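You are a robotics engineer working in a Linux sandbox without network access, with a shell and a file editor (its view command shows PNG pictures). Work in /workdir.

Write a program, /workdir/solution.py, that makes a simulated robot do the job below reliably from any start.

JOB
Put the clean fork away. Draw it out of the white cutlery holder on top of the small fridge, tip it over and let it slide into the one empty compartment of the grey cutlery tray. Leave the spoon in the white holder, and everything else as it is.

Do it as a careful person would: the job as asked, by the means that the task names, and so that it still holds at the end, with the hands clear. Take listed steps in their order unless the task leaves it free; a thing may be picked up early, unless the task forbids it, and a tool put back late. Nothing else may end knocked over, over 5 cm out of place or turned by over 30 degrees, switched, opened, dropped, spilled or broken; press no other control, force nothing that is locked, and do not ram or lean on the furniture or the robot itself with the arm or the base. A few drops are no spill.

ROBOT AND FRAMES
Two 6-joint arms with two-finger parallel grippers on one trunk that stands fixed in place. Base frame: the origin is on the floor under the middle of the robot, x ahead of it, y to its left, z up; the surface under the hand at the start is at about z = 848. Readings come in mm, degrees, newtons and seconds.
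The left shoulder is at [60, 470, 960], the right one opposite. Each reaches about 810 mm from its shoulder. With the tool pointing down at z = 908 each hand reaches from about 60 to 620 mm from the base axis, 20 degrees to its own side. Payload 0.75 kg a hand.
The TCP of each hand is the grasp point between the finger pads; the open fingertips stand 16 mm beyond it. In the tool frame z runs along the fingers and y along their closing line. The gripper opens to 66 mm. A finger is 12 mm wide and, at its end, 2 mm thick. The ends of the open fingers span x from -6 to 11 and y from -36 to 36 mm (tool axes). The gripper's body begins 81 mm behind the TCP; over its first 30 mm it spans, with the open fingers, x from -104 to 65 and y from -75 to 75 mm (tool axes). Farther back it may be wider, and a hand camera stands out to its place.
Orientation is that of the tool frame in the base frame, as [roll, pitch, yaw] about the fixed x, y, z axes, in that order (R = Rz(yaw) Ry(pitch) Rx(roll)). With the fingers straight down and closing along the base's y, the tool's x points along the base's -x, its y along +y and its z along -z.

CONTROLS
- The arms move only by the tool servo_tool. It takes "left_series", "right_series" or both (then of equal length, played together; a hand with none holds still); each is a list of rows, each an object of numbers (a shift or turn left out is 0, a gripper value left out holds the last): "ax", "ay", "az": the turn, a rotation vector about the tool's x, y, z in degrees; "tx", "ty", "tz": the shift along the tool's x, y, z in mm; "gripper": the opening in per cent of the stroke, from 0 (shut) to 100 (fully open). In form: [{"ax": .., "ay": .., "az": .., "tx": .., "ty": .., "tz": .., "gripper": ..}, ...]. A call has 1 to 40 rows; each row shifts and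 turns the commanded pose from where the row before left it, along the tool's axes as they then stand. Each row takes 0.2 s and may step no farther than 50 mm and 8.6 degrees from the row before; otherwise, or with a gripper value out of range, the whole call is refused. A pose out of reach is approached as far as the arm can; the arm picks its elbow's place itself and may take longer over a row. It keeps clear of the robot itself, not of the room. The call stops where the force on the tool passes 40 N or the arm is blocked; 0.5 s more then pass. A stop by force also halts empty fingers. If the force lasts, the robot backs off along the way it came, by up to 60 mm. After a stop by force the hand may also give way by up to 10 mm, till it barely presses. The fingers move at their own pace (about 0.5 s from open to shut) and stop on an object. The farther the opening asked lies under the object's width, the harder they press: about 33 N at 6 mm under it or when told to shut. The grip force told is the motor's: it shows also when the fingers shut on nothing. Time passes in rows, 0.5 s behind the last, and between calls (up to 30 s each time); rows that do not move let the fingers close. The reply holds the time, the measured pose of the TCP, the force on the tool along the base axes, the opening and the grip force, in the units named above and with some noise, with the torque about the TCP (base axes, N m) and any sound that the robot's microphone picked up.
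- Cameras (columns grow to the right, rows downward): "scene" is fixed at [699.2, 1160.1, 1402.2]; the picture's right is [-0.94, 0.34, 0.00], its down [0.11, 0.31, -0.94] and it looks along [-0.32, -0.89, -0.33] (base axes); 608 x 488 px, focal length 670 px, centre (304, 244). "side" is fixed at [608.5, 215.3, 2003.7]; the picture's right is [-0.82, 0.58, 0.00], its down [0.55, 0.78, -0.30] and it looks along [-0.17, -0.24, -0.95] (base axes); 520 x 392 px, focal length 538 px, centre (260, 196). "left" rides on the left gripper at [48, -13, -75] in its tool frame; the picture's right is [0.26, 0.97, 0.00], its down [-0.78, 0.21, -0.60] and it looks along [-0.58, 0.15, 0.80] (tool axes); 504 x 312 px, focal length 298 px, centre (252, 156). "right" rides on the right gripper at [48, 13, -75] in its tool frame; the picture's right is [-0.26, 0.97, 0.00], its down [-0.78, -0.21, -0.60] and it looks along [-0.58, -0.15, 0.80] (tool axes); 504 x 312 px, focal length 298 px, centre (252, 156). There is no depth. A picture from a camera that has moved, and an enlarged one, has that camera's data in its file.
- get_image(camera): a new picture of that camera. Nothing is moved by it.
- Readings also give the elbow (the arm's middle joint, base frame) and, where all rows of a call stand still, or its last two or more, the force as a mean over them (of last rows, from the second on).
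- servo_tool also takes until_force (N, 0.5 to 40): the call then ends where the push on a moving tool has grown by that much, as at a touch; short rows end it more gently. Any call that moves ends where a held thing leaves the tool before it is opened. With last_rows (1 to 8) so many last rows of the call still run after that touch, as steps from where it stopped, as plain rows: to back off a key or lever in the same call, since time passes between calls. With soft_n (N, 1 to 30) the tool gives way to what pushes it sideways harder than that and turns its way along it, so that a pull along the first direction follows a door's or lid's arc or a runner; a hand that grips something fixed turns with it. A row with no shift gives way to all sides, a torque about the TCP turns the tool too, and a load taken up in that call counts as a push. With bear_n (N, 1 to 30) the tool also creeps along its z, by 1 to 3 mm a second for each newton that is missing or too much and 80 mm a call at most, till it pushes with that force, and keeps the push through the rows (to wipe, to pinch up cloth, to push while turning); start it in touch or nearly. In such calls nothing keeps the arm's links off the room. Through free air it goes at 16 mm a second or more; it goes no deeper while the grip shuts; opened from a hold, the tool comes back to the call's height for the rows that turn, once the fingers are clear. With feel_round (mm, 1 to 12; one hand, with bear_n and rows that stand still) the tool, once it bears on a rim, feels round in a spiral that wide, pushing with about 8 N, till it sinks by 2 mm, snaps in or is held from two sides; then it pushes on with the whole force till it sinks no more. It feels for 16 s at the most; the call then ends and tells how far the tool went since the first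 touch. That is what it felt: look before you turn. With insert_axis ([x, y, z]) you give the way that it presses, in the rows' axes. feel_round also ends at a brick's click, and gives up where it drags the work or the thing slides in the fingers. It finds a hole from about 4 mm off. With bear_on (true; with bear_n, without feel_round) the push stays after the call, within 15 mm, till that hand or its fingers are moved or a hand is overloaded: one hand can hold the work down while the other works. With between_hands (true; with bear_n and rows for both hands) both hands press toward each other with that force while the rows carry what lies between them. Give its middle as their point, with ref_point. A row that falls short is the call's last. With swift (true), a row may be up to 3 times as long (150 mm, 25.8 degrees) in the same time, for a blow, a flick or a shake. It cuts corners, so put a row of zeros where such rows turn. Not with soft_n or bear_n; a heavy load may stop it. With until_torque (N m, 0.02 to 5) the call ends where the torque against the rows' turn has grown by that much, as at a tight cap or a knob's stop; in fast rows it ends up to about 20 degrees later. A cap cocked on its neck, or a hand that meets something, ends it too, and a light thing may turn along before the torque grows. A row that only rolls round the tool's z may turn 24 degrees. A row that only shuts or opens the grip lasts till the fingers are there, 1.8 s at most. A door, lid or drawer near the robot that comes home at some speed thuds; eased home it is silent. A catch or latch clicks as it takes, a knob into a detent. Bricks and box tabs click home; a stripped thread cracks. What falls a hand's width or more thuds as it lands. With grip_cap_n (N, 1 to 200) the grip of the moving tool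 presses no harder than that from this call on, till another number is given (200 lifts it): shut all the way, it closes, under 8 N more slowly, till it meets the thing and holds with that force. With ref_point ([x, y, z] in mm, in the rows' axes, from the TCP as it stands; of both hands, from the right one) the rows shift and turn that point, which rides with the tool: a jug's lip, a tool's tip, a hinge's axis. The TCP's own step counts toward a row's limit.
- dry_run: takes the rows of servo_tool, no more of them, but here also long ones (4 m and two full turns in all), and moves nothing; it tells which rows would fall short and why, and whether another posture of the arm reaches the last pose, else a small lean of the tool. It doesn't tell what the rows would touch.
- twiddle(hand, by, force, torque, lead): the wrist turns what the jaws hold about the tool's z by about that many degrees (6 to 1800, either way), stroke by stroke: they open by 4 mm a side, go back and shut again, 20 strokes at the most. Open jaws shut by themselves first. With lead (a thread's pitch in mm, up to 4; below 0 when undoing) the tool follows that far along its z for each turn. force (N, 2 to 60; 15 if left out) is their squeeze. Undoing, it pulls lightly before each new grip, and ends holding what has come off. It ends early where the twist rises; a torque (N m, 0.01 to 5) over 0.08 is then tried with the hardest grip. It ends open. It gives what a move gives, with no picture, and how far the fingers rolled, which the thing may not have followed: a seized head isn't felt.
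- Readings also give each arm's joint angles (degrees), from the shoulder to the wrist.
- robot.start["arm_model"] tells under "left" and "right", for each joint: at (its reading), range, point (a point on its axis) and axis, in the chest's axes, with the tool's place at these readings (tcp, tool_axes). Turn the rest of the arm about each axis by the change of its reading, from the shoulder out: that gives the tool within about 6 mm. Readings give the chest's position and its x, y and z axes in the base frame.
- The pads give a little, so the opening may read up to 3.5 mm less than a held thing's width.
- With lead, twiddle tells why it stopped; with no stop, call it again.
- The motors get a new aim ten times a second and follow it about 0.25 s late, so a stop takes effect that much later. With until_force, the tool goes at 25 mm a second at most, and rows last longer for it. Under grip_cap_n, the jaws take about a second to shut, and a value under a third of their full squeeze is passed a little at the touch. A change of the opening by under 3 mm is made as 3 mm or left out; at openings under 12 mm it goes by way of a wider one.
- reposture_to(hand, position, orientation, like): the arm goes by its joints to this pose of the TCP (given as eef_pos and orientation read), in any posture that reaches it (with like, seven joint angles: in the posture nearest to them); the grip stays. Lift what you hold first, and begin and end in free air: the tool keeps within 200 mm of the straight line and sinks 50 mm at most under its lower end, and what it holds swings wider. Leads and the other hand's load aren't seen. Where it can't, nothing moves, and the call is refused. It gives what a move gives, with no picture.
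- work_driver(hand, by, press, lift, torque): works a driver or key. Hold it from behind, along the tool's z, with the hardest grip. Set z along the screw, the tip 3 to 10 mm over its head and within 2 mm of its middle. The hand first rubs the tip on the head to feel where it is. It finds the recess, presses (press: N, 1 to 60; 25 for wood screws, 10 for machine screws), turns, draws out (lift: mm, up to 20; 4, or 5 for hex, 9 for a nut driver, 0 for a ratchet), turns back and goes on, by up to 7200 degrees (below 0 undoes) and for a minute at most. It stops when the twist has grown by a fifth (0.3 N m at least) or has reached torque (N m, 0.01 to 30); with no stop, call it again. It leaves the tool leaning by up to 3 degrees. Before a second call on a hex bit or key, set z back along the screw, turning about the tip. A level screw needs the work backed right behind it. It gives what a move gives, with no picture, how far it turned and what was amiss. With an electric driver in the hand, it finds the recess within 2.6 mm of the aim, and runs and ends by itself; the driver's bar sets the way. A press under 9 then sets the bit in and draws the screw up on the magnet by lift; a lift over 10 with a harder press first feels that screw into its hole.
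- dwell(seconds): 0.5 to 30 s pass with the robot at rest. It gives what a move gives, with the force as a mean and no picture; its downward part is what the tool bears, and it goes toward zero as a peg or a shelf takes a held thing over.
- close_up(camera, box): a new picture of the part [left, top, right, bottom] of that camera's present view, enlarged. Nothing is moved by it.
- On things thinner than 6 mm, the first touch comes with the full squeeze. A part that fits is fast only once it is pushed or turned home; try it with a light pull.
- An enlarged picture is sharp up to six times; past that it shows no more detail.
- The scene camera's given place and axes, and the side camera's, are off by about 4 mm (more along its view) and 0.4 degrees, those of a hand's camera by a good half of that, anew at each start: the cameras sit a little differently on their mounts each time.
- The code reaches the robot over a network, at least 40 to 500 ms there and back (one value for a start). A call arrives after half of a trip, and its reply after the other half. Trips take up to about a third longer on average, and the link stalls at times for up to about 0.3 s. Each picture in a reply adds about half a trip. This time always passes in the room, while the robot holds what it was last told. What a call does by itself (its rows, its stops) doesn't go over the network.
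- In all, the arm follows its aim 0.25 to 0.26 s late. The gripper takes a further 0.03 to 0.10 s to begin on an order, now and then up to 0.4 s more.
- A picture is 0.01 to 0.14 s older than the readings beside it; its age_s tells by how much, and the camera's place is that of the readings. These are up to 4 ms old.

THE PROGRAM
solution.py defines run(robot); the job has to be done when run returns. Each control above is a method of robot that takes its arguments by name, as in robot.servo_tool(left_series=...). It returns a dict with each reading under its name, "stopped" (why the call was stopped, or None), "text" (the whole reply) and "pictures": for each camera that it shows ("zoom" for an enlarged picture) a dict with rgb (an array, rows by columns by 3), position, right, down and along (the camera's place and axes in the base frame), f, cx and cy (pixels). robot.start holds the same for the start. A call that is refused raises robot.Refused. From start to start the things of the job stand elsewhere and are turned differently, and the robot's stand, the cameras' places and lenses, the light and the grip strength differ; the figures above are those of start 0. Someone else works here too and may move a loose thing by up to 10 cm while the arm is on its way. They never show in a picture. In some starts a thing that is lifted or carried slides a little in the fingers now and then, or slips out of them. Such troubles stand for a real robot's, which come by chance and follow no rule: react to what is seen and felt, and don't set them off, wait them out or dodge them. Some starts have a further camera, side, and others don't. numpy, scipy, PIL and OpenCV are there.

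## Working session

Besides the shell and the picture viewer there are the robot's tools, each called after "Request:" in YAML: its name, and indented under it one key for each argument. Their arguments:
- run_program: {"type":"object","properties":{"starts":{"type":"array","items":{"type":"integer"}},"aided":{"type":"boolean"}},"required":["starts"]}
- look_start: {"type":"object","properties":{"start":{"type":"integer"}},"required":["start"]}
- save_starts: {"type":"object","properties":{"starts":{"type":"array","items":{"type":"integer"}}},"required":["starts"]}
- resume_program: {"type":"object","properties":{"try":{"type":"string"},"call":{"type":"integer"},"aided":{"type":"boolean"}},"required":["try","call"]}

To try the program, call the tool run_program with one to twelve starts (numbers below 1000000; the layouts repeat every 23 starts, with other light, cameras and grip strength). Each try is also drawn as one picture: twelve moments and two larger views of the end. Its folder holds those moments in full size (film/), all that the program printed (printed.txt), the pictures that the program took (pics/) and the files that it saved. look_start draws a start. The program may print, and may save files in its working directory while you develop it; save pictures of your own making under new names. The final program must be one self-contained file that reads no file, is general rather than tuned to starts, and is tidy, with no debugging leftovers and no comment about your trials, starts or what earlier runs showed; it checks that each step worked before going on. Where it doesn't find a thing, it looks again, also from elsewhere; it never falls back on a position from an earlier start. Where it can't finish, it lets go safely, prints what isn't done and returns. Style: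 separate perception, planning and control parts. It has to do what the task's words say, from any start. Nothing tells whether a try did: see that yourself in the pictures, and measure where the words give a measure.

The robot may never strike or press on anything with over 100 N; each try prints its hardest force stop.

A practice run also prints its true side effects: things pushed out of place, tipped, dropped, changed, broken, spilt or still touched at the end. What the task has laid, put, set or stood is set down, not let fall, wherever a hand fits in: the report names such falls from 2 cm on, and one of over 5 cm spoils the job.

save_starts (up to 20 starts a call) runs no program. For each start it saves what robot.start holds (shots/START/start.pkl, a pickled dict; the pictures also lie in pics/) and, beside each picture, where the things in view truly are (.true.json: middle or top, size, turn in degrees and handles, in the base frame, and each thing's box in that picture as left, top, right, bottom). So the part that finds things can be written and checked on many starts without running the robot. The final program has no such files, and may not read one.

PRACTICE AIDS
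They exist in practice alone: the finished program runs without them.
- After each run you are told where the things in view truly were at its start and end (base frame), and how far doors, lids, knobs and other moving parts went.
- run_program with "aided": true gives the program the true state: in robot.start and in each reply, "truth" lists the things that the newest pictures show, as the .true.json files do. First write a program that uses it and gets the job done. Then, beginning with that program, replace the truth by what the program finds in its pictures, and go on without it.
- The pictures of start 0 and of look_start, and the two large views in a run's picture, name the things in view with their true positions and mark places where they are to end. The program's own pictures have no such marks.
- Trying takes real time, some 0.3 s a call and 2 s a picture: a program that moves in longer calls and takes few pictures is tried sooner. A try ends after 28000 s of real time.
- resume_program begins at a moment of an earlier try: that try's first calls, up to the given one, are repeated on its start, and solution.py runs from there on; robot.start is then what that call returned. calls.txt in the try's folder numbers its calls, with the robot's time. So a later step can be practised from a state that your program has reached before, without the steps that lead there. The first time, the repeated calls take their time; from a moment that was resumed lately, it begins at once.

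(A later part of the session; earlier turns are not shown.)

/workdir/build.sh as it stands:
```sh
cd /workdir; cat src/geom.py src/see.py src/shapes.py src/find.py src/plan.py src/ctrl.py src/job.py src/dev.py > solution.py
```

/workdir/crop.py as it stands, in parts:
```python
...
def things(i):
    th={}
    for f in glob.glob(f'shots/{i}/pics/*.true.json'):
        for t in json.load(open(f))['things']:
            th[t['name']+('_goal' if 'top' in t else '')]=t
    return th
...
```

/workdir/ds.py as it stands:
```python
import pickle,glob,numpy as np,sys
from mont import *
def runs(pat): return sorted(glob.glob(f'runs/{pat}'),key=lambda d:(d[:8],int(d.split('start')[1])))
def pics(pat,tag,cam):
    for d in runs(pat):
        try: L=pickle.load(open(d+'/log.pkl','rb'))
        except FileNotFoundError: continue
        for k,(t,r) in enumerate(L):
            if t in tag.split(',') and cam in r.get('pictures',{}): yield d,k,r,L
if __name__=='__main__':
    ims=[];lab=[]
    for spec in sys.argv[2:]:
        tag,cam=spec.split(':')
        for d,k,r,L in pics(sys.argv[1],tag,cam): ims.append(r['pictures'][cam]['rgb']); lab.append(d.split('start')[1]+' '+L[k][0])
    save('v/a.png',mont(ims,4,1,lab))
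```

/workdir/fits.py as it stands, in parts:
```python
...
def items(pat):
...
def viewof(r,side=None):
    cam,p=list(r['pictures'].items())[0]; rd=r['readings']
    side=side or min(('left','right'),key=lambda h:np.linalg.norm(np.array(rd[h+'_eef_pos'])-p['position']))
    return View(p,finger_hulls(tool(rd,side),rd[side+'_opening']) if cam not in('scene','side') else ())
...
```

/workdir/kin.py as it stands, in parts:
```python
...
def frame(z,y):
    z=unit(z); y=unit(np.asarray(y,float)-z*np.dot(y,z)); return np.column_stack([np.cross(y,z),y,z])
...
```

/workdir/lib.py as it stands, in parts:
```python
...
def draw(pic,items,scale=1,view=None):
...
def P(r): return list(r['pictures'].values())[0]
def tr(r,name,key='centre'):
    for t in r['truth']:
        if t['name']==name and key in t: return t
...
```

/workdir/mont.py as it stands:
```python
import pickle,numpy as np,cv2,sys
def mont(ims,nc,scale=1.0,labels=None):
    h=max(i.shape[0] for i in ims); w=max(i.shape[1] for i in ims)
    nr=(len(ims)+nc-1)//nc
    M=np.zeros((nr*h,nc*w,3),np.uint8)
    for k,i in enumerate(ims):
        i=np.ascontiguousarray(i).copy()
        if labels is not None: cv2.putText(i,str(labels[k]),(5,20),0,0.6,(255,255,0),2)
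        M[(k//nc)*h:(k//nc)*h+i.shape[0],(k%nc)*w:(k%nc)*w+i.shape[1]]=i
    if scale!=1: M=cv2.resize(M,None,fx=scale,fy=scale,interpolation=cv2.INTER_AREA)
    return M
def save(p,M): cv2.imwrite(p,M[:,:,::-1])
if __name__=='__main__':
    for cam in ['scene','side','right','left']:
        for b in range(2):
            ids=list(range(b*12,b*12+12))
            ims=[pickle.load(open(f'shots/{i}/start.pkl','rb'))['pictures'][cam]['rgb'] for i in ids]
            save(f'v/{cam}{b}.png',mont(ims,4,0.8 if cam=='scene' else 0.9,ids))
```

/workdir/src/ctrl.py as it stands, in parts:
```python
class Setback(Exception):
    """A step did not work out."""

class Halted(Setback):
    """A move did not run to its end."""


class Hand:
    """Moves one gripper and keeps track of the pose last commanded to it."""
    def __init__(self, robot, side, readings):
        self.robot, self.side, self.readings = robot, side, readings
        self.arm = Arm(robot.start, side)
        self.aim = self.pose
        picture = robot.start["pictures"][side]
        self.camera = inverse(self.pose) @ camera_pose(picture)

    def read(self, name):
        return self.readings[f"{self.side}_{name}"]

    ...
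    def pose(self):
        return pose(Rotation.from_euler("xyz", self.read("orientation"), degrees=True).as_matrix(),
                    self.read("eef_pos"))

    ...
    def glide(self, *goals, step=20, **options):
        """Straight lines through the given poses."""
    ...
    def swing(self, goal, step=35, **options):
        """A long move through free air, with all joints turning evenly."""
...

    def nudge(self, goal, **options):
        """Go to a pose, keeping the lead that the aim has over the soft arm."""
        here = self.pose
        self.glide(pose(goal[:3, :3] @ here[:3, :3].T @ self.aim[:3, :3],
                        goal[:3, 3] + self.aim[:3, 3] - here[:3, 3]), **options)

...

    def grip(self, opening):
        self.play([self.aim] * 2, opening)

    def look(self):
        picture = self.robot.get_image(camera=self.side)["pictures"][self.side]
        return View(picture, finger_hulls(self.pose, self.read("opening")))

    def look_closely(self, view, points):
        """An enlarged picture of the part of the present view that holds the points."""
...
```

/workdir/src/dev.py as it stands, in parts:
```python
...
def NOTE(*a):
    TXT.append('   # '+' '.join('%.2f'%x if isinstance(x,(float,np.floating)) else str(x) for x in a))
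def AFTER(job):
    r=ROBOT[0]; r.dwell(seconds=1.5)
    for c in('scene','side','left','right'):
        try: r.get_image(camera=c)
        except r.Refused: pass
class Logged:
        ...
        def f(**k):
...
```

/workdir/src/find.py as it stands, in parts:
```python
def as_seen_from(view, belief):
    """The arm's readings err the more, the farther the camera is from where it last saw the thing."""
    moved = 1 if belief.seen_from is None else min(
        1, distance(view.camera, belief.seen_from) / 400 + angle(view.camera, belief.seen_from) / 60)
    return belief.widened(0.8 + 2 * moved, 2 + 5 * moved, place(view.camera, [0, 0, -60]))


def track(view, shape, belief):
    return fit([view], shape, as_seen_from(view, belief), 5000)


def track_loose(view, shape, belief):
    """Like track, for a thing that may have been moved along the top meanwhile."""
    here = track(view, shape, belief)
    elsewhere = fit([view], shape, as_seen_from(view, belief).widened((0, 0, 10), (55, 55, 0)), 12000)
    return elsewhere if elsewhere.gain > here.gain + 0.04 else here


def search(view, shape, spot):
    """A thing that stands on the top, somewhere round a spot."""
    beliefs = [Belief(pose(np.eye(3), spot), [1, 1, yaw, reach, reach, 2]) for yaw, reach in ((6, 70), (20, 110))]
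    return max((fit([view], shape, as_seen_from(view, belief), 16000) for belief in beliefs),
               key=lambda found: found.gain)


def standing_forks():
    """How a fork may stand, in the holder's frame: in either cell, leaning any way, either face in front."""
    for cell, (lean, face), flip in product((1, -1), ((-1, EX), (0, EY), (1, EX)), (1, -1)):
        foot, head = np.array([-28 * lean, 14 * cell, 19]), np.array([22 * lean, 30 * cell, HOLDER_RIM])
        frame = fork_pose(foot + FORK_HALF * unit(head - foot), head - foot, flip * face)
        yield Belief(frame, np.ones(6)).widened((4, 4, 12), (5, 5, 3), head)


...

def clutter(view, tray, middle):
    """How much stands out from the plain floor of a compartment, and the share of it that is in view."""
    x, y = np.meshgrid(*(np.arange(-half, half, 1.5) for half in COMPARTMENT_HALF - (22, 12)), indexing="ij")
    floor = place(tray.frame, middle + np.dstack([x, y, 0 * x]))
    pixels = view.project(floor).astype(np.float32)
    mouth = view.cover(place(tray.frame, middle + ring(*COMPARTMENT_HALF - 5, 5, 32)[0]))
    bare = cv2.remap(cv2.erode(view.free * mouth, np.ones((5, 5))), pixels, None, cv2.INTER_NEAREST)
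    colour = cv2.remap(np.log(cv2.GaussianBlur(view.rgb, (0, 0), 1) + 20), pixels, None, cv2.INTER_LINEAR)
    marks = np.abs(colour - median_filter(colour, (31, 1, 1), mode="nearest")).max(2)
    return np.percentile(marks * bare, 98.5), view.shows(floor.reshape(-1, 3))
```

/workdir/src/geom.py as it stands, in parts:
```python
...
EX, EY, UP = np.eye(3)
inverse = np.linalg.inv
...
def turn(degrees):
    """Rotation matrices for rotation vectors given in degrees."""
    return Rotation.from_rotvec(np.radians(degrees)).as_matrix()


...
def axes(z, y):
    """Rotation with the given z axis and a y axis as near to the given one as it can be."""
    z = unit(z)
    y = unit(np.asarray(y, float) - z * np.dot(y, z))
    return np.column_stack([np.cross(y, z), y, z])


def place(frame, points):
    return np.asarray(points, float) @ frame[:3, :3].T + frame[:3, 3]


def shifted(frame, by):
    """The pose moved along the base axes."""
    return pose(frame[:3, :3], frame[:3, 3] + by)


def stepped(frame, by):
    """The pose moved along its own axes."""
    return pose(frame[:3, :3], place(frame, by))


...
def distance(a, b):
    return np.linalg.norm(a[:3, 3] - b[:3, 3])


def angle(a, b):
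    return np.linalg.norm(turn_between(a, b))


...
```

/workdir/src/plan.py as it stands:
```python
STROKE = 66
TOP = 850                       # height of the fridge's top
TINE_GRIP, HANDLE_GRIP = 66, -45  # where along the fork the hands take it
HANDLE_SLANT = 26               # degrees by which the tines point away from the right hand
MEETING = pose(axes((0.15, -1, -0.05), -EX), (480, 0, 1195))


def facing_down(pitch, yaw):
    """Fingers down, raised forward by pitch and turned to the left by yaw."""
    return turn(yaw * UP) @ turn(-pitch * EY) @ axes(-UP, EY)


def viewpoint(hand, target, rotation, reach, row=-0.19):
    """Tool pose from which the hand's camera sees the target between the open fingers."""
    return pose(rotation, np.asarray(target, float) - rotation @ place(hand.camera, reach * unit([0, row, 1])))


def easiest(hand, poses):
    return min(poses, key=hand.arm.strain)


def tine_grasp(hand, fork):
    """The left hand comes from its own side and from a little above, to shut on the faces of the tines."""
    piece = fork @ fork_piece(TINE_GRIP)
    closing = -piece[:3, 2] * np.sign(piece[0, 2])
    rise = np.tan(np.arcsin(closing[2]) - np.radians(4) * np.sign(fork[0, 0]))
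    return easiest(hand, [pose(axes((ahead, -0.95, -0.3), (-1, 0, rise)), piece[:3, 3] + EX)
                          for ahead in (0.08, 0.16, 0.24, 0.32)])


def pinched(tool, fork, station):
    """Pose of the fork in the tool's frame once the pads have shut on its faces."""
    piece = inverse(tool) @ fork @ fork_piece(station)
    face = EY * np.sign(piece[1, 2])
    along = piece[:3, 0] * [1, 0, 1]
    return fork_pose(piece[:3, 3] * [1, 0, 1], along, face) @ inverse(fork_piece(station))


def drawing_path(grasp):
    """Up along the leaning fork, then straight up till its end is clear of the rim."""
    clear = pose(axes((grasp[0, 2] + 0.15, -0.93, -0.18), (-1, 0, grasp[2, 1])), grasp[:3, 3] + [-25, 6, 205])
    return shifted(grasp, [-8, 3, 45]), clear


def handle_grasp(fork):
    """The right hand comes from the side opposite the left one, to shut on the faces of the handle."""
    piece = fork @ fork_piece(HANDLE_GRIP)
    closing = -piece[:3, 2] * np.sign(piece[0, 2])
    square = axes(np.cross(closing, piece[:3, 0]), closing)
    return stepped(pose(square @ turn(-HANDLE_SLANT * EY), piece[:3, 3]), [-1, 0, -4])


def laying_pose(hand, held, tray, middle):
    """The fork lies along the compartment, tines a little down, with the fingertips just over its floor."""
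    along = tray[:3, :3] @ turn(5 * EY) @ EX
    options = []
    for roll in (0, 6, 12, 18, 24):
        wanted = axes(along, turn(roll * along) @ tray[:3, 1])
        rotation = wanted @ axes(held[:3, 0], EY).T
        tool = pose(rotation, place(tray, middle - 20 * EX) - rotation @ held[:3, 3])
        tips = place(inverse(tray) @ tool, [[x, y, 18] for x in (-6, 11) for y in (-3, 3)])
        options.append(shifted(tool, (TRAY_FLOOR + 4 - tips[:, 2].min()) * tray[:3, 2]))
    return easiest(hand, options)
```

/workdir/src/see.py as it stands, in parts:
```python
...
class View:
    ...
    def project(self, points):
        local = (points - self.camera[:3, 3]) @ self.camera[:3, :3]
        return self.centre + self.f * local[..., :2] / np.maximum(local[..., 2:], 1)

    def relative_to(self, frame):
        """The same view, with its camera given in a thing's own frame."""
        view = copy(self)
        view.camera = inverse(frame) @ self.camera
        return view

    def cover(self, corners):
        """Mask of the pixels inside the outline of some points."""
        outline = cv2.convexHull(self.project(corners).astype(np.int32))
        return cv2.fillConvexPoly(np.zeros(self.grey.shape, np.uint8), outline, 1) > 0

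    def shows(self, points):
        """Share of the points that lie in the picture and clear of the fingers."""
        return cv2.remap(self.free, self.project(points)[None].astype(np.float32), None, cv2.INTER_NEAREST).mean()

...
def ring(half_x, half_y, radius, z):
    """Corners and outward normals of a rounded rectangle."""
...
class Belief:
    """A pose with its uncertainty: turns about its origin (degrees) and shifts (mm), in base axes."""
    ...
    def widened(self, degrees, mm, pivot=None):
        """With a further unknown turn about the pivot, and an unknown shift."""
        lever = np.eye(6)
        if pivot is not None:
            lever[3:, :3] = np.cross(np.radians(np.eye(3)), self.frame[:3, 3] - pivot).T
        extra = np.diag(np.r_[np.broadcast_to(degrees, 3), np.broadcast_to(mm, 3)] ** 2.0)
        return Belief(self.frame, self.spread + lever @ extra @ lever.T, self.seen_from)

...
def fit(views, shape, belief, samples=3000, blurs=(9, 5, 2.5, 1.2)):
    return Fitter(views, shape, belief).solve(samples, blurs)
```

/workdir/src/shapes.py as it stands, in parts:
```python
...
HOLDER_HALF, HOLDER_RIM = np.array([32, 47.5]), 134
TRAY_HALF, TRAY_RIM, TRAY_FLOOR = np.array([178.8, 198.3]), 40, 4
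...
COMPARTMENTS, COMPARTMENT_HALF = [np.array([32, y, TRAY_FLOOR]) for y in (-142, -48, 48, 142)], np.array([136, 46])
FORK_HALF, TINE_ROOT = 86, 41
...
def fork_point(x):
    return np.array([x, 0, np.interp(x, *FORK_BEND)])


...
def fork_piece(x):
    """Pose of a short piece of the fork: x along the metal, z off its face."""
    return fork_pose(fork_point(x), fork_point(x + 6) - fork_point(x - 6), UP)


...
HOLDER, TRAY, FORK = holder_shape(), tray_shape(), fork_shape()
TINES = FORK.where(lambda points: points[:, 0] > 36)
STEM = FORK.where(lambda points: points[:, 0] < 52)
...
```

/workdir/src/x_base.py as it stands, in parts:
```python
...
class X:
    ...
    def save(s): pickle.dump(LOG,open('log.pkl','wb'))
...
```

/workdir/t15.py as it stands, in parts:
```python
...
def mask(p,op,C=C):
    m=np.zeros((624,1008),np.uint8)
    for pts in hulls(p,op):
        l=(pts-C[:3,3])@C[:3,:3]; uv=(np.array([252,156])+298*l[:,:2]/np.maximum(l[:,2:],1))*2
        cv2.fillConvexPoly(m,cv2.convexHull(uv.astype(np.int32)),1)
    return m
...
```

```bash
cd /workdir; mkdir -p old; cp -r src old/src_011; python3 - <<'E'
import re
s=open('src/find.py').read()
a=s.index('def track_loose'); b=s.index('def search')
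s=s[:a]+'''def track_loose(view, shape, belief):
    """Like track, for a thing that may have been moved along the top meanwhile."""
    here = track(view, shape, belief)
    elsewhere = fit([view], shape, as_seen_from(view, belief).widened((0, 0, 10), (55, 55, 0)), 12000)
    return elsewhere if elsewhere.gain > 1.1 * here.gain + 0.015 else here


'''+s[b:]
a=s.index('def standing_forks'); b=s.index('def clutter')
s=s[:a]+'''def standing_forks(cells):
    """How a fork may stand in the holder's frame: its foot at one wall, its head on the opposite rim."""
    for cell, lean, flip in product(cells, (1, -1), (1, -1)):
        foot, head = np.array([-25 * lean, 20 * cell, 18]), np.array([29 * lean, 26 * cell, HOLDER_RIM])
        rotation = axes(head - foot, flip * EX) @ axes(fork_point(44) - fork_point(-FORK_HALF), UP).T
        exact = Belief(pose(rotation, head - rotation @ fork_point(44)), np.full(6, 0.5))
        yield exact.widened((5, 1.2, 10), (1.5, 6, 2.5), head)


def find_tines(views, cells):
    return best(fit(views, TINES, belief, blurs=(9, 5, 2.5, 1.5)) for belief in standing_forks(cells))


def find_lying(view, surface, reach, yaws):
    """A fork that lies on a surface, with its middle round the origin and its tines one of the given ways."""
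    frames = (surface @ pose(turn(yaw * UP) @ turn(roll * EX), 7 * UP) for yaw in yaws for roll in (0, 130, 180, 230))
    return best(fit([view], FORK, Belief(frame, [3, 3, 12, reach, reach, 3])) for frame in frames)


'''+s[b:]
s=s.replace('''    return max((fit([view], shape, as_seen_from(view, belief), 16000) for belief in beliefs),
               key=lambda found: found.gain)
''','''    return best(fit([view], shape, as_seen_from(view, belief), 16000) for belief in beliefs)
''')
s='''def best(beliefs):
    return max(beliefs, key=lambda belief: belief.gain)


'''+s
open('src/find.py','w').write(s)

s=open('src/plan.py').read()
a=s.index('def tine_grasp'); b=s.index('def pinched')
s=s[:a]+'''def tine_grasp(hand, fork):
    """The left hand comes from its own side to shut on the faces of the tines.

    It stands the fork a little more upright, so that neither end of it presses on the holder.
    """
    piece = fork @ fork_piece(TINE_GRIP)
    closing, lean = -piece[:3, 2] * np.sign(piece[0, 2]), np.sign(fork[0, 0])
    rise = np.tan(np.arcsin(closing[2]) - np.radians(4) * lean)
    return easiest(hand, [pose(axes((ahead, -0.95, -0.3), (-1, 0, rise)), piece[:3, 3] - 4.5 * lean * EX)
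                          for ahead in (0.08, 0.16, 0.24, 0.32)])


'''+s[b:]
a=s.index('def drawing_path'); b=s.index('def handle_grasp')
s=s[:a]+'''def drawing_path(grasp, fork):
    """Up, partly along the leaning fork, till its end is clear of the rim."""
    way = UP + (0.35, 0.25, 0) * fork[:3, 0] / fork[2, 0]
    clear = pose(axes((grasp[0, 2] + 0.15, -0.93, -0.18), (-1, 0, grasp[2, 1])), grasp[:3, 3] + 205 * way)
    return shifted(grasp, 70 * way), clear


'''+s[b:]
a=s.index('def laying_pose')
s=s[:a]+'''def laying_pose(hand, held, tray, middle):
    """The fork lies along the compartment, tines down on its floor, with the fingertips just over that."""
    along = tray[:3, :3] @ turn(5 * EY) @ EX
    options = []
    for roll, short in product((12, 18, 24), (0, 12, 24)):
        rotation = axes(along, turn(roll * along) @ tray[:3, 1]) @ axes(held[:3, 0], EY).T
        tool = pose(rotation, place(tray, middle + (-short, 0.5 * roll, 0)) - rotation @ held[:3, 3])
        tips = place(inverse(tray) @ tool, [[x, y, 18] for x in (-6, 11) for y in (-3, 3)])
        options.append(shifted(tool, (TRAY_FLOOR + 4 - tips[:, 2].min()) * tray[:3, 2]))
    return easiest(hand, options)
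'''
s=s.replace('''(480, 0, 1195))
''','''(480, 0, 1195))
PARKING = {"left": pose(axes(-UP, EY), (320, 400, 1140)), "right": pose(axes(-UP, EY), (280, -300, 1140))}
''')
open('src/plan.py','w').write(s)

s=open('src/ctrl.py').read()
s=s.replace('''class Halted(Setback):
    """A move did not run to its end."""


''','').replace('Halted','Setback')
s=s.replace('''        self.aim = self.pose
        picture''','''        self.aim = self.pose
        self.held = None            # pose of the fork in the tool's frame, while this hand has it
        picture''')
s=s.replace('''            if reply["stopped"] or any("out of reach" in key for key in reply) \\
''','''            if "left the tool" in (reply["stopped"] or ""):
                self.held = None
            if reply["stopped"] or any("out of reach" in key for key in reply) \\
''')
s=s.replace('''    def look(self):''','''    def let_go(self):
        self.held = None
        self.grip(max(20, self.read("opening")))

    def retire(self):
        """Back the empty fingers out the way they came, and wait aside."""
        self.let_go()
        if self.pose[0, 3] > 380:
            self.glide(shifted(stepped(self.pose, [0, 0, -90]), 20 * UP))
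        self.swing(PARKING[self.side], opening=STROKE)

    def look(self):''')
open('src/ctrl.py','w').write(s)
E
cat > src/job.py <<'E'
class Job:
    """The steps of the job, and what is known of the things."""

    def __init__(self, robot):
        readings = dict(robot.start)
        self.left, self.right = (Hand(robot, side, readings) for side in ("left", "right"))
        self.holder = self.tray = self.goal = None
        self.cells = (1, -1)        # the holder's cells in which the fork may stand

    def find_tray(self):
        hand = self.right
        for y in (-200, -80, -320):
            spot = (580, y, TOP)
            hand.swing(viewpoint(hand, spot, facing_down(15, 15), 500), opening=STROKE)
            tray = search(hand.look(), TRAY, spot)
            if tray.match < 0.3:
                continue
            for offset in (-45, -110, 30):
                hand.glide(viewpoint(hand, place(tray.frame, [32, offset, 20]), facing_down(8, 15), 520, 0.15))
                view = hand.look()
                tray = track_loose(view, TRAY, tray)
                marks, shown = np.transpose([clutter(view, tray, middle) for middle in COMPARTMENTS])
                NOTE('clutter', marks.round(2), shown.round(2))
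                if tray.match > 0.35 and shown[np.argmin(marks)] > 0.9 and marks.min() < 0.13:
                    self.tray, self.goal = tray, COMPARTMENTS[np.argmin(marks)]
                    return
        raise Setback("no empty compartment was found")

    def find_holder(self):
        """Returns an enlarged view of its rim from the front, in the holder's frame."""
        hand = self.left
        for x, y in ((580, 80), (560, 200), (560, -30)):
            hand.swing(viewpoint(hand, (x, y, TOP + 80), facing_down(25, -35), 420), opening=STROKE)
            holder = search(hand.look(), HOLDER, (x, y, TOP))
            if holder.gain < 0.15:
                continue
            rim = place(holder.frame, [0, 0, HOLDER_RIM])
            hand.glide(easiest(hand, [viewpoint(hand, rim, facing_down(pitch, -35), 270) for pitch in (30, 38, 46)]))
            view = hand.look()
            holder = track_loose(view, HOLDER, holder)
            if holder.gain > 0.26:
                self.holder = holder
                top = place(holder.frame, list(product((-50, 50), (-60, 60), (HOLDER_RIM - 20, HOLDER_RIM + 55))))
                view = hand.look_closely(view, top)
                return view.relative_to(fit([view], HOLDER, holder, 500, (5, 2.5, 1.5)).frame)
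        raise Setback("the holder was not found")

    def watch_holder(self, allowed=15):
        """A look on the way to the fork; returns the view in the holder's frame."""
        view, before = self.left.look(), self.holder
        self.holder = track_loose(view, HOLDER, before)
        if self.holder.match < 0.24 or distance(self.holder.frame, before.frame) > allowed:
            raise Setback("the holder is no longer where it was")
        return view.relative_to(self.holder.frame)

    def draw_out(self):
        hand = self.left
        front = self.find_holder()
        standing = find_tines([front], self.cells)
        if standing.match < 0.13:
            raise Setback("the fork does not show in the holder")

        def grasp(back=0):
            return stepped(tine_grasp(hand, self.holder.frame @ standing.frame), [0, 0, -back])

        hand.swing(shifted(grasp(150), 15 * UP))
        self.watch_holder(130)
        for _ in range(3):
            hand.reach(grasp(50), 4)
            standing = find_tines([front, self.watch_holder(25)], self.cells)
            if distance(hand.pose, grasp(50)) < 14 and angle(hand.pose, grasp(50)) < 7:
                break
        if standing.match < 0.15:
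            raise Setback("the fork does not show in the holder")
        self.cells = (np.sign(standing.frame[1, 3]),)
        for _ in range(3):
            hand.reach(grasp(), 2)
            self.watch_holder()
            if distance(hand.pose, grasp()) < 3:
                break
        fork, tool = self.holder.frame @ standing.frame, hand.pose
        hand.grip(0)
        NOTE('opening', hand.read("opening"), hand.read("grip_force"))
        if not 1.2 < hand.read("opening") < 5:
            raise Setback("the fingers did not shut on the tines")
        hand.held = pinched(tool, fork, TINE_GRIP)
        NOTE('held', hand.held[:3, 3].round(), hand.held[:3, 0].round(2))
        loosened, clear = drawing_path(tool, fork)
        hand.glide(hand.leading(loosened), clear, step=12)

    def check_tines_held(self):
        if self.left.read("opening") < 1.2:
            self.left.held = None
            raise Setback("the fork has left the fingers")

    def hand_over(self):
        giver, taker = self.left, self.right
        self.check_tines_held()
        giver.glide(MEETING)
        giver.settle(MEETING, 5, 2)
        self.check_tines_held()
        fork = Belief(giver.pose @ giver.held, np.ones(6)).widened((14, 4, 4), 10, giver.pose[:3, 3])
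        middle = place(fork.frame, fork_point(-15))
        taker.swing(viewpoint(taker, middle, turn(-25 * UP) @ turn(-15 * EX) @ axes(EY, -EX), 210, -0.05),
                    opening=STROKE)
        view = taker.look()
        fork = fit([view], STEM, as_seen_from(view, fork), 16000)
        if fork.match < 0.25:
            raise Setback("the fork does not show in the left hand")
        for offset, tolerance in (((20, 35, -70), 6), ((0, 15, -35), 3), *[((0, 0, 0), 2)] * 3):
            taker.reach(stepped(handle_grasp(fork.frame), offset), tolerance)
            self.check_tines_held()
            fork = track(taker.look(), STEM, fork)
            if fork.match < 0.15:
                raise Setback("the handle went out of sight")
            if distance(taker.pose, handle_grasp(fork.frame)) < 3:
                break
        held = pinched(taker.pose, fork.frame, HANDLE_GRIP)
        taker.grip(0)
        found = find_in_hand(taker.look(), taker.pose, held)
        NOTE('taken', found.match, place(found.frame, fork_point(HANDLE_GRIP)).round(), taker.read("opening"))
        if found.match < 0.15 or np.linalg.norm(place(found.frame, fork_point(HANDLE_GRIP)) - 4 * UP) > 10:
            raise Setback("the fingers did not shut on the handle")
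        giver.held, taker.held = None, held
        giver.grip(45)
        giver.nudge(stepped(giver.pose, [0, 0, -70]))
        giver.glide(shifted(giver.aim, [-60, 150, 20]), step=35, opening=STROKE)

    def watch_handle(self):
        """Follows the fork if it slides in the fingers; returns the view."""
        hand = self.right
        view = hand.look()
        found = find_in_hand(view, hand.pose, hand.held)
        NOTE('inhand', found.match, found.frame[:3, 3].round(), found.frame[:3, 0].round(2), hand.read("opening"))
        if found.match > 0.2:
            hand.held = pinched(np.eye(4), found.frame, HANDLE_GRIP)
        return view

    def lay_down(self):
        hand = self.right

        def laying(back=0, above=0):
            tray = self.tray.frame
            return shifted(laying_pose(hand, hand.held, tray, self.goal), above * UP - back * tray[:3, 0])

        self.watch_handle()
        hand.glide(shifted(hand.aim, -50 * EY))
        hand.swing(laying(150, 195), step=25)
        self.tray = track_loose(self.watch_handle(), TRAY, self.tray)
        if self.tray.match < 0.3:
            raise Setback("the tray is no longer in sight")
        hand.glide(laying(90, 105))
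        self.tray = track_loose(self.watch_handle(), TRAY, self.tray)
        hand.reach(laying(25, 55), 3)
        self.watch_handle()
        hand.reach(laying(), 2.5, step=8)
        hand.look()
        hand.let_go()
        hand.glide(shifted(stepped(hand.aim, [0, 0, -60]), 70 * UP))

    def fork_is_put_away(self):
        hand = self.right
        hand.glide(viewpoint(hand, place(self.tray.frame, self.goal), facing_down(15, 15), 330, -0.1), opening=STROKE)
        view = hand.look()
        self.tray = track_loose(view, TRAY, self.tray)
        floor = stepped(self.tray.frame, self.goal)
        fork = find_lying(view, floor, 20, [0])
        ends = place(inverse(floor) @ fork.frame, [-FORK_HALF * EX, FORK_HALF * EX])
        NOTE('lying', fork.match, fork.gain, ends.round().tolist())
        return fork.match > 0.15 and np.all(np.abs(ends[:, :2]) < COMPARTMENT_HALF + 3)

    def advance(self):
        """Carries on from wherever the fork now is."""
        if self.tray is None:
            self.find_tray()
        if self.right.held is None:
            if self.left.held is None:
                self.draw_out()
            self.hand_over()
        self.lay_down()
        if not self.fork_is_put_away():
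            raise Setback("the fork does not show in the compartment")

    def clear_hands(self):
        for hand in (self.right, self.left):
            if hand.held is None:
                hand.retire()


def run(robot):
    job = Job(robot)
    for attempt in range(4):
        try:
            if attempt:
                job.clear_hands()
            job.advance()
            return
        except Setback as setback:
            print("Setback:", setback)
            AFTER(job)
    print("Not done")
E
python3 - <<'E'
s=open('/workdir/src/ctrl.py').read()
a=s.index('    def nudge'); b=s.index('    def grip')
s=s[:a]+'''    def leading(self, goal):
        """The aim for a goal, if it keeps its present lead over the soft arm."""
        here = self.pose
        return pose(goal[:3, :3] @ here[:3, :3].T @ self.aim[:3, :3], goal[:3, 3] + self.aim[:3, 3] - here[:3, 3])

    def nudge(self, goal, **options):
        self.glide(self.leading(goal), **options)

    def settle(self, goal, tolerance, tries=4):
        """Work off what friction and sag leave between the tool and its goal."""
        for _ in range(tries):
            if distance(self.pose, goal) < tolerance:
                break
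            self.nudge(goal)

    def reach(self, goal, tolerance, step=14):
        self.nudge(goal, step=step)
        self.settle(goal, tolerance)

'''+s[b:]
open('/workdir/src/ctrl.py','w').write(s)
s=open('/workdir/src/find.py').read()
s=s.replace('''def find_lying''','''def find_in_hand(view, tool, held):
    """The fork in the tool's frame, from the end of the handle that stands out of the shut fingers."""
    return fit([view.relative_to(tool)], STEM, Belief(held, np.ones(6)).widened((4, 8, 4), (6, 2, 4), np.zeros(3)))


def find_lying''')
open('/workdir/src/find.py','w').write(s)
E
sh build.sh; cat > t33.py <<'E'
from lib import *
from fits import items, viewof
from ds import runs
ims=[];lab=[]
for d in runs('01[12]*'):
  for _,tag,r,fits in items(d[5:]):
    if tag.startswith('inspect:773'):
        v=viewof(r,'right'); tray=fits[0]['frame']; t=time.time()
        s=''
        for k in(2,1,3):
            floor=stepped(tray,COMPARTMENTS[k]); f=find_lying(v,floor,20,[0]); rel=inverse(floor)@f.frame
            s+=' | %.2f %.2f %s %s'%(f.match,f.gain,rel[:3,3].round(),rel[:3,2].round(1))
            if k==2: ims.append(draw(P(r),[(FORK,f.frame)])); lab.append(d[-2:]+' %.2f'%f.match)
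        print(d[-2:],tr(r,'fork')['tilt'],s,'%.1f'%(time.time()-t))
save('v/a.png',mont(ims[:12],4,1,lab))
E
python3 t33.py
```

```text
t5 140  | 0.35 0.35 [-30.   2.   6.] [ 0.1 -0.8 -0.6] | 0.16 0.16 [-36.  47.   4.] [-0. -0.  1.] | 0.18 0.18 [ -5. -32.   8.] [ 0.1 -0.8 -0.6] 1.9
t7 125  | 0.28 0.28 [-29.  -1.   5.] [ 0.  -0.8 -0.6] | 0.15 0.15 [-30.  48.   5.] [ 0. -0.  1.] | 0.22 0.22 [-28. -43.   4.] [-0.  0.  1.] 1.8
t9 125  | 0.35 0.35 [-29.   4.   5.] [ 0.1 -0.8 -0.6] | 0.16 0.16 [-6. 44.  5.] [-0.1  0.8 -0.6] | 0.23 0.23 [-32. -43.   6.] [-0.  0.  1.] 2.1
10 125  | 0.35 0.35 [-22.   0.   7.] [ 0.  -0.8 -0.6] | 0.15 0.15 [13. 48.  5.] [ 0. -0.  1.] | 0.19 0.19 [ -8. -32.   8.] [ 0.1 -0.8 -0.6] 1.7
13 140  | 0.40 0.40 [-27.  -5.   7.] [ 0.  -0.8 -0.7] | 0.26 0.15 [ 16. -12.   7.] [-0.1  0.8 -0.6] | 0.21 0.21 [  8. -32.   6.] [ 0.1 -0.8 -0.6] 1.6
14 178  | 0.20 0.20 [-19.  -7.   6.] [-0.  0. -1.] | 0.15 0.15 [-8. 44.  7.] [-0.1  0.8 -0.6] | 0.21 0.21 [  6. -32.   6.] [ 0.1 -0.8 -0.6] 1.9
41 140  | 0.39 0.39 [-27.  -6.   6.] [-0.  -0.8 -0.6] | 0.16 0.16 [-7. 43.  8.] [ 0.1  0.8 -0.6] | 0.21 0.21 [  6. -32.   6.] [ 0.1 -0.8 -0.6] 2.0
42 178  | 0.31 0.31 [-27. -15.   5.] [-0. -0. -1.] | 0.13 0.13 [-7. 40.  5.] [-0.  0.  1.] | 0.21 0.19 [  5. -31.   7.] [ 0.  -0.8 -0.6] 2.1
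43 125  | 0.34 0.34 [-24.  -4.   7.] [ 0.  -0.8 -0.6] | 0.16 0.16 [-38.  48.   8.] [-0. -0.  1.] | 0.19 0.19 [  5. -33.   6.] [ 0.1 -0.8 -0.6] 2.2
44 125  | 0.32 0.32 [-23.   2.   6.] [ 0.1 -0.8 -0.6] | 0.15 0.15 [ 3. 39.  7.] [ 0.   0.8 -0.6] | 0.23 0.23 [-35. -43.   5.] [-0.  0.  1.] 2.2
45 125  | 0.35 0.35 [-30.  -5.   5.] [ 0.  -0.8 -0.6] | 0.14 0.14 [ 0. 37.  6.] [-0. -0. -1.] | 0.19 0.19 [ -5. -32.   6.] [ 0.1 -0.8 -0.6] 2.4
46 125  | 0.31 0.31 [-23.  -5.   7.] [-0.  -0.8 -0.6] | 0.18 0.18 [21. 43.  6.] [ 0.1  0.7 -0.7] | 0.20 0.20 [ 14. -36.   8.] [ 0.  -0.8 -0.6] 2.5
47 178  | 0.30 0.30 [-32.  -4.   5.] [-0. -0. -1.] | 0.28 0.19 [  1. -11.   7.] [-0.   0.8 -0.6] | 0.20 0.20 [  6. -33.   7.] [ 0.1 -0.8 -0.6] 2.4
48 125  | 0.30 0.30 [-22.  -5.   7.] [-0.  -0.8 -0.6] | 0.15 0.15 [-15.  38.   7.] [ 0. -0. -1.] | 0.18 0.18 [  4. -33.   7.] [ 0.1 -0.8 -0.6] 2.4
49 125  | 0.23 0.23 [-31.   2.   7.] [ 0.1 -0.8 -0.6] | 0.19 0.19 [30. 44.  7.] [ 0.1  0.8 -0.6] | 0.24 0.24 [-35. -43.   6.] [-0.  0.  1.] 2.3
50 125  | 0.27 0.27 [-27.  -6.   6.] [ 0.  -0.8 -0.6] | 0.17 0.17 [-6. 43.  7.] [ 0.1  0.8 -0.6] | 0.19 0.19 [  6. -33.   6.] [ 0.1 -0.8 -0.6] 2.3
51 178  | 0.31 0.31 [-25.   1.   5.] [ 0.  0. -1.] | 0.28 0.16 [  8. -11.   8.] [-0.   0.8 -0.6] | 0.17 0.17 [ -5. -32.   8.] [ 0.1 -0.8 -0.6] 2.3
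```

View /workdir/v/a.png

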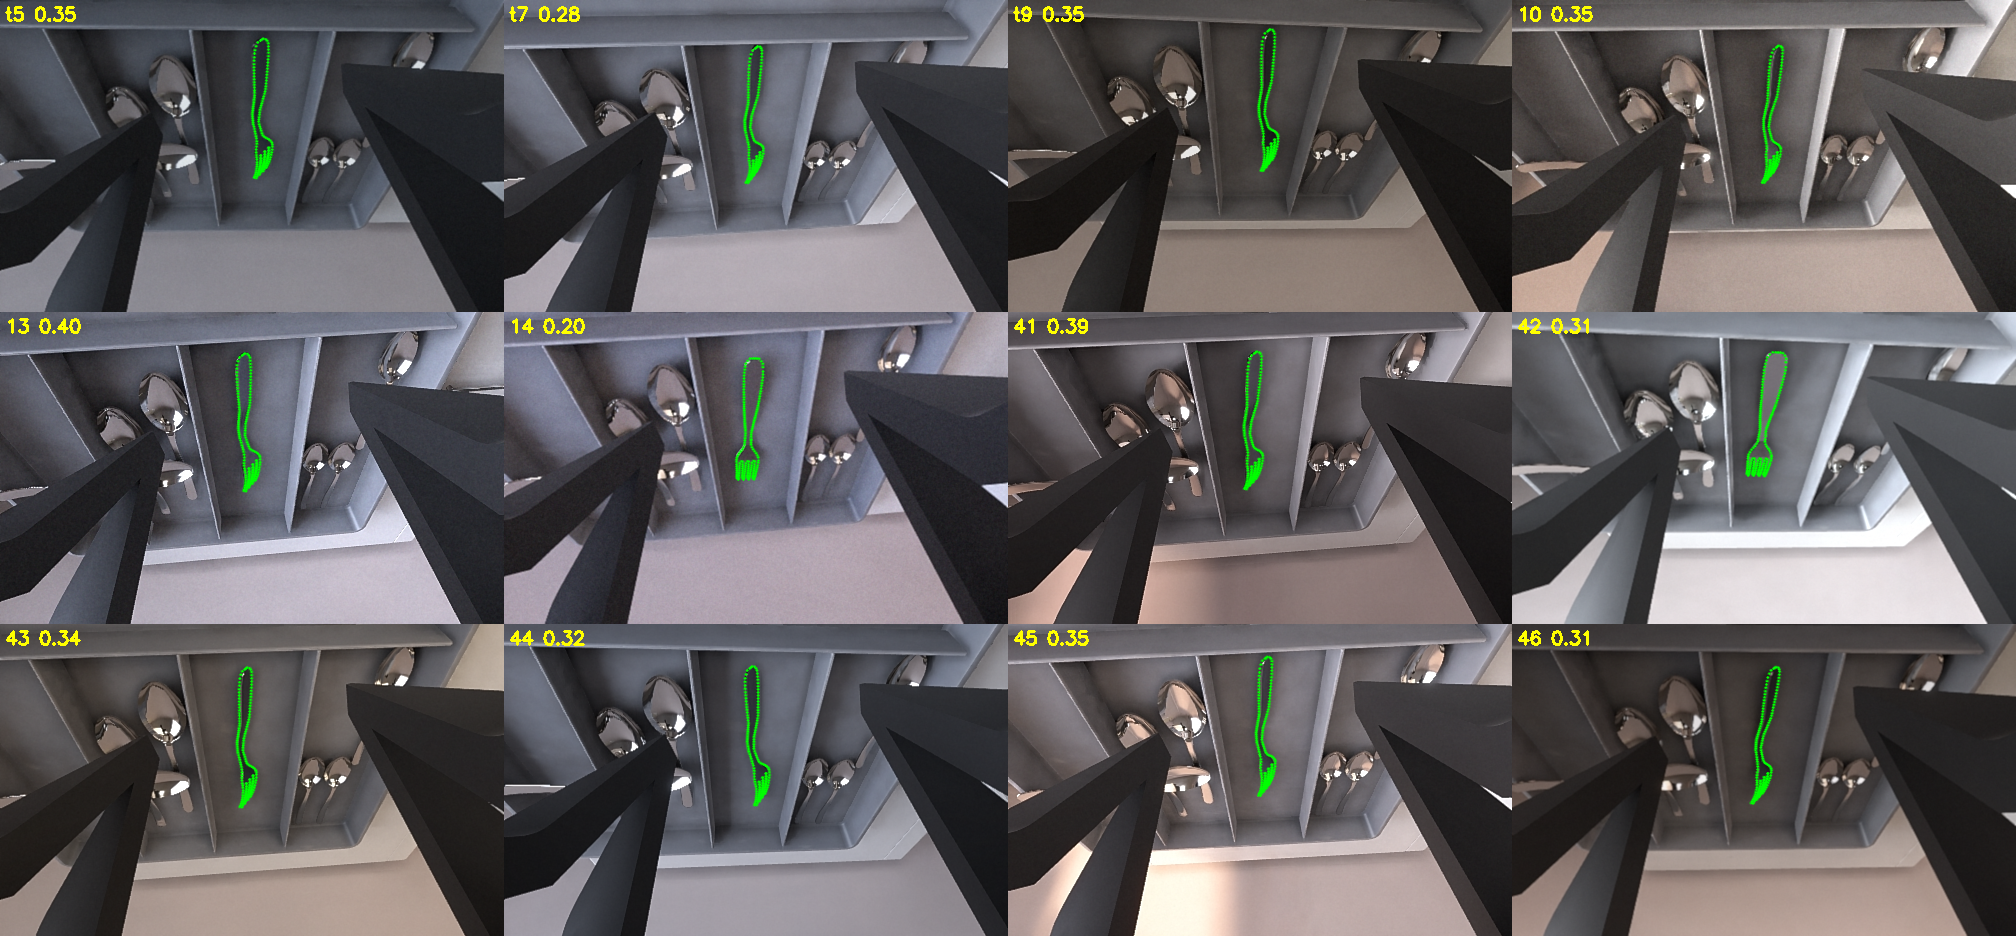

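```bash
cd /workdir; python3 - <<'E'
s=open('src/see.py').read()
s=s.replace('''    def cover(self, corners):''','''    def within(self, mask):
        """The same view, blind outside a mask."""
        view = copy(self)
        view.free, view.edges, view._evidence = self.free * mask, [edges * mask for edges in self.edges], {}
        return view

    def cover(self, corners):''')
open('src/see.py','w').write(s)
s=open('src/find.py').read()
a=s.index('def clutter')
s=s[:a]+'''def bare_floor(view, floor):
    """Mask of the pixels that show the floor of a compartment, given the pose of its middle."""
    bottom, mouth = (view.cover(place(floor, ring(*COMPARTMENT_HALF - 2, 5, z)[0])) for z in (0, 32))
    return cv2.erode(view.free * bottom * mouth, np.ones((7, 7)))


def clutter(view, floor):
    """How much stands out from the plain floor of a compartment, and the share of it that is in view."""
    x, y = np.meshgrid(*(np.arange(-half, half, 1.5) for half in COMPARTMENT_HALF - (22, 12)), indexing="ij")
    points = place(floor, np.dstack([x, y, 0 * x]))
    pixels = view.project(points).astype(np.float32)
    bare = cv2.remap(bare_floor(view, floor), pixels, None, cv2.INTER_NEAREST)
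    colour = cv2.remap(np.log(cv2.GaussianBlur(view.rgb, (0, 0), 1) + 20), pixels, None, cv2.INTER_LINEAR)
    marks = np.abs(colour - median_filter(colour, (31, 1, 1), mode="nearest")).max(2)
    return np.percentile(marks * bare, 98.5), view.shows(points.reshape(-1, 3))
'''
open('src/find.py','w').write(s)
s=open('src/job.py').read()
s=s.replace("clutter(view, tray, middle) for middle","clutter(view, stepped(tray.frame, middle)) for middle")
s=s.replace("fork = find_lying(view, floor, 20, [0])","fork = find_lying(view.within(bare_floor(view, floor)), floor, 20, [0])").replace("return fork.match > 0.15 and","return fork.gain > 0.1 and")
open('src/job.py','w').write(s)
E
sh build.sh; cat > t34.py <<'E'
from lib import *
from fits import items, viewof
from ds import runs
for d in runs('01[12]*'):
  s=d[-2:]
  for _,tag,r,fits in items(d[5:]):
    if tag.startswith(('inspect:773','find_tray:636')):
        v=viewof(r,'right'); tray=fits[0]['frame']
        floor=stepped(tray,COMPARTMENTS[2]); f=find_lying(v.within(bare_floor(v,floor)),floor,20,[0]); rel=inverse(floor)@f.frame
        s+=' | %.2f %.2f %s'%(f.match,f.gain,rel[:3,3].round())
        if tag[0]=='f': s+=' '+' '.join('%.2f'%clutter(v,stepped(tray,m))[0] for m in COMPARTMENTS)
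  print(s)
E
python3 t34.py
```

```text
t5 | 0.18 0.16 [  6. -28.   8.] 0.29 0.60 0.05 0.37 | 0.35 0.35 [-30.   2.   6.]
t7 | 0.18 0.18 [ -8. -20.   5.] 0.26 0.53 0.03 0.33 | 0.28 0.28 [-29.  -1.   5.]
t9 | 0.03 0.03 [15. 25.  8.] 0.29 0.71 0.05 0.44 | 0.35 0.35 [-29.   4.   5.]
10 | 0.00 0.00 [-3. -3.  7.] 0.47 0.63 0.05 0.31 | 0.35 0.35 [-22.   0.   7.]
13 | 0.03 0.03 [-15. -21.   6.] 0.36 0.62 0.06 0.29 | 0.40 0.40 [-27.  -5.   7.]
14 | 0.14 0.14 [  7. -22.   7.] 0.20 0.57 0.05 0.36 | 0.20 0.20 [-19.  -7.   6.]
40 | 0.01 0.01 [ 1. 20.  6.] 0.27 0.61 0.05 0.37
41 | 0.05 0.05 [-9. -7.  6.] 0.52 0.64 0.04 0.36 | 0.39 0.39 [-27.  -6.   6.]
42 | 0.05 0.05 [-11.  -2.   6.] 0.43 0.55 0.04 0.23 | 0.31 0.31 [-27. -15.   5.]
43 | 0.01 0.01 [-0. 21.  7.] 0.30 0.71 0.05 0.47 | 0.34 0.34 [-24.  -4.   7.]
44 | 0.30 0.21 [ 14. -29.   7.] 0.28 0.55 0.03 0.31 | 0.32 0.32 [-23.   2.   6.]
45 | -0.00 -0.00 [ 0. -0.  7.] 0.41 0.54 0.04 0.27 | 0.35 0.35 [-29.  -5.   5.]
46 | 0.01 0.01 [ 3. 18.  7.] 0.33 0.69 0.06 0.51 | 0.31 0.31 [-23.  -5.   7.]
47 | 0.08 0.08 [ -8. -17.   6.] 0.41 0.52 0.04 0.32 | 0.30 0.30 [-32.  -4.   5.]
48 | 0.02 0.02 [ -5. -18.   7.] 0.25 0.65 0.05 0.44 | 0.31 0.31 [-22.  -5.   7.]
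49 | 0.10 0.09 [-36. -19.   6.] 0.28 0.58 0.04 0.34 | 0.23 0.23 [-31.   2.   7.]
50 | 0.08 0.08 [ -1. -19.   7.] 0.42 0.50 0.04 0.27 | 0.27 0.27 [-27.  -6.   6.]
51 | 0.12 0.12 [ -6. -18.   8.] 0.30 0.55 0.04 0.34 | 0.31 0.31 [-24.   1.   5.]
```

```bash
cd /workdir; python3 - <<'E'
s=open('src/job.py').read()
s=s.replace("""        fork = find_lying(view.within""","""        view = hand.look_closely(view, place(floor, ring(*COMPARTMENT_HALF, 5, 0)[0]))
        fork = find_lying(view.within""")
open('src/job.py','w').write(s)
E
sh build.sh; cat > t34.py <<'E'
from lib import *
from fits import items, viewof
from ds import runs
ims=[]
for d in runs('01[12]*'):
  s=d[-2:]
  for _,tag,r,fits in items(d[5:]):
    if tag.startswith('inspect:773'): tray=fits[0]['frame']
    if tag.startswith('inspect:775'):
        v=viewof(r,'right')
        floor=stepped(tray,COMPARTMENTS[2]); f=find_lying(v.within(bare_floor(v,floor)),floor,20,[0]); rel=inverse(floor)@f.frame
        s+=' | %.2f %.2f %s'%(f.match,f.gain,rel[:3,3].round()); s+=str(v.grey.shape)+' %d'%v.f
        ims.append(P(r)['rgb'])
  print(s)
save('v/a.png',mont([np.ascontiguousarray(cv2.resize(i,(220,400))) for i in ims],9,1,['']*len(ims)))
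E
python3 t34.py
```

```text
t5 | 0.33 0.33 [-29.   2.   6.](312, 504) 466
t7 | 0.28 0.28 [-30.  -1.   5.](312, 504) 483
t9 | 0.35 0.35 [-27.   4.   4.](312, 504) 476
10 | 0.31 0.31 [-21.  -0.   6.](312, 504) 466
13 | 0.38 0.38 [-27.  -5.   7.](312, 504) 457
14 | 0.26 0.26 [-19.  -7.   6.](312, 504) 473
40
41 | 0.35 0.35 [-26.  -6.   6.](312, 504) 462
42 | 0.36 0.36 [-28. -14.   4.](312, 504) 481
43 | 0.35 0.35 [-23.  -4.   6.](312, 504) 457
44 | 0.32 0.32 [-19.   3.   6.](312, 504) 459
45 | 0.33 0.33 [-29.  -6.   5.](312, 504) 473
46 | 0.33 0.33 [-21.  -5.   6.](312, 504) 471
47 | 0.33 0.33 [-34.  -4.   6.](312, 504) 476
48 | 0.35 0.35 [-21.  -5.   7.](312, 504) 459
49 | 0.22 0.22 [-23.   4.   7.](312, 504) 464
50 | 0.27 0.27 [-26.  -7.   6.](312, 504) 464
51 | 0.35 0.35 [-25.   1.   5.](312, 504) 466
```

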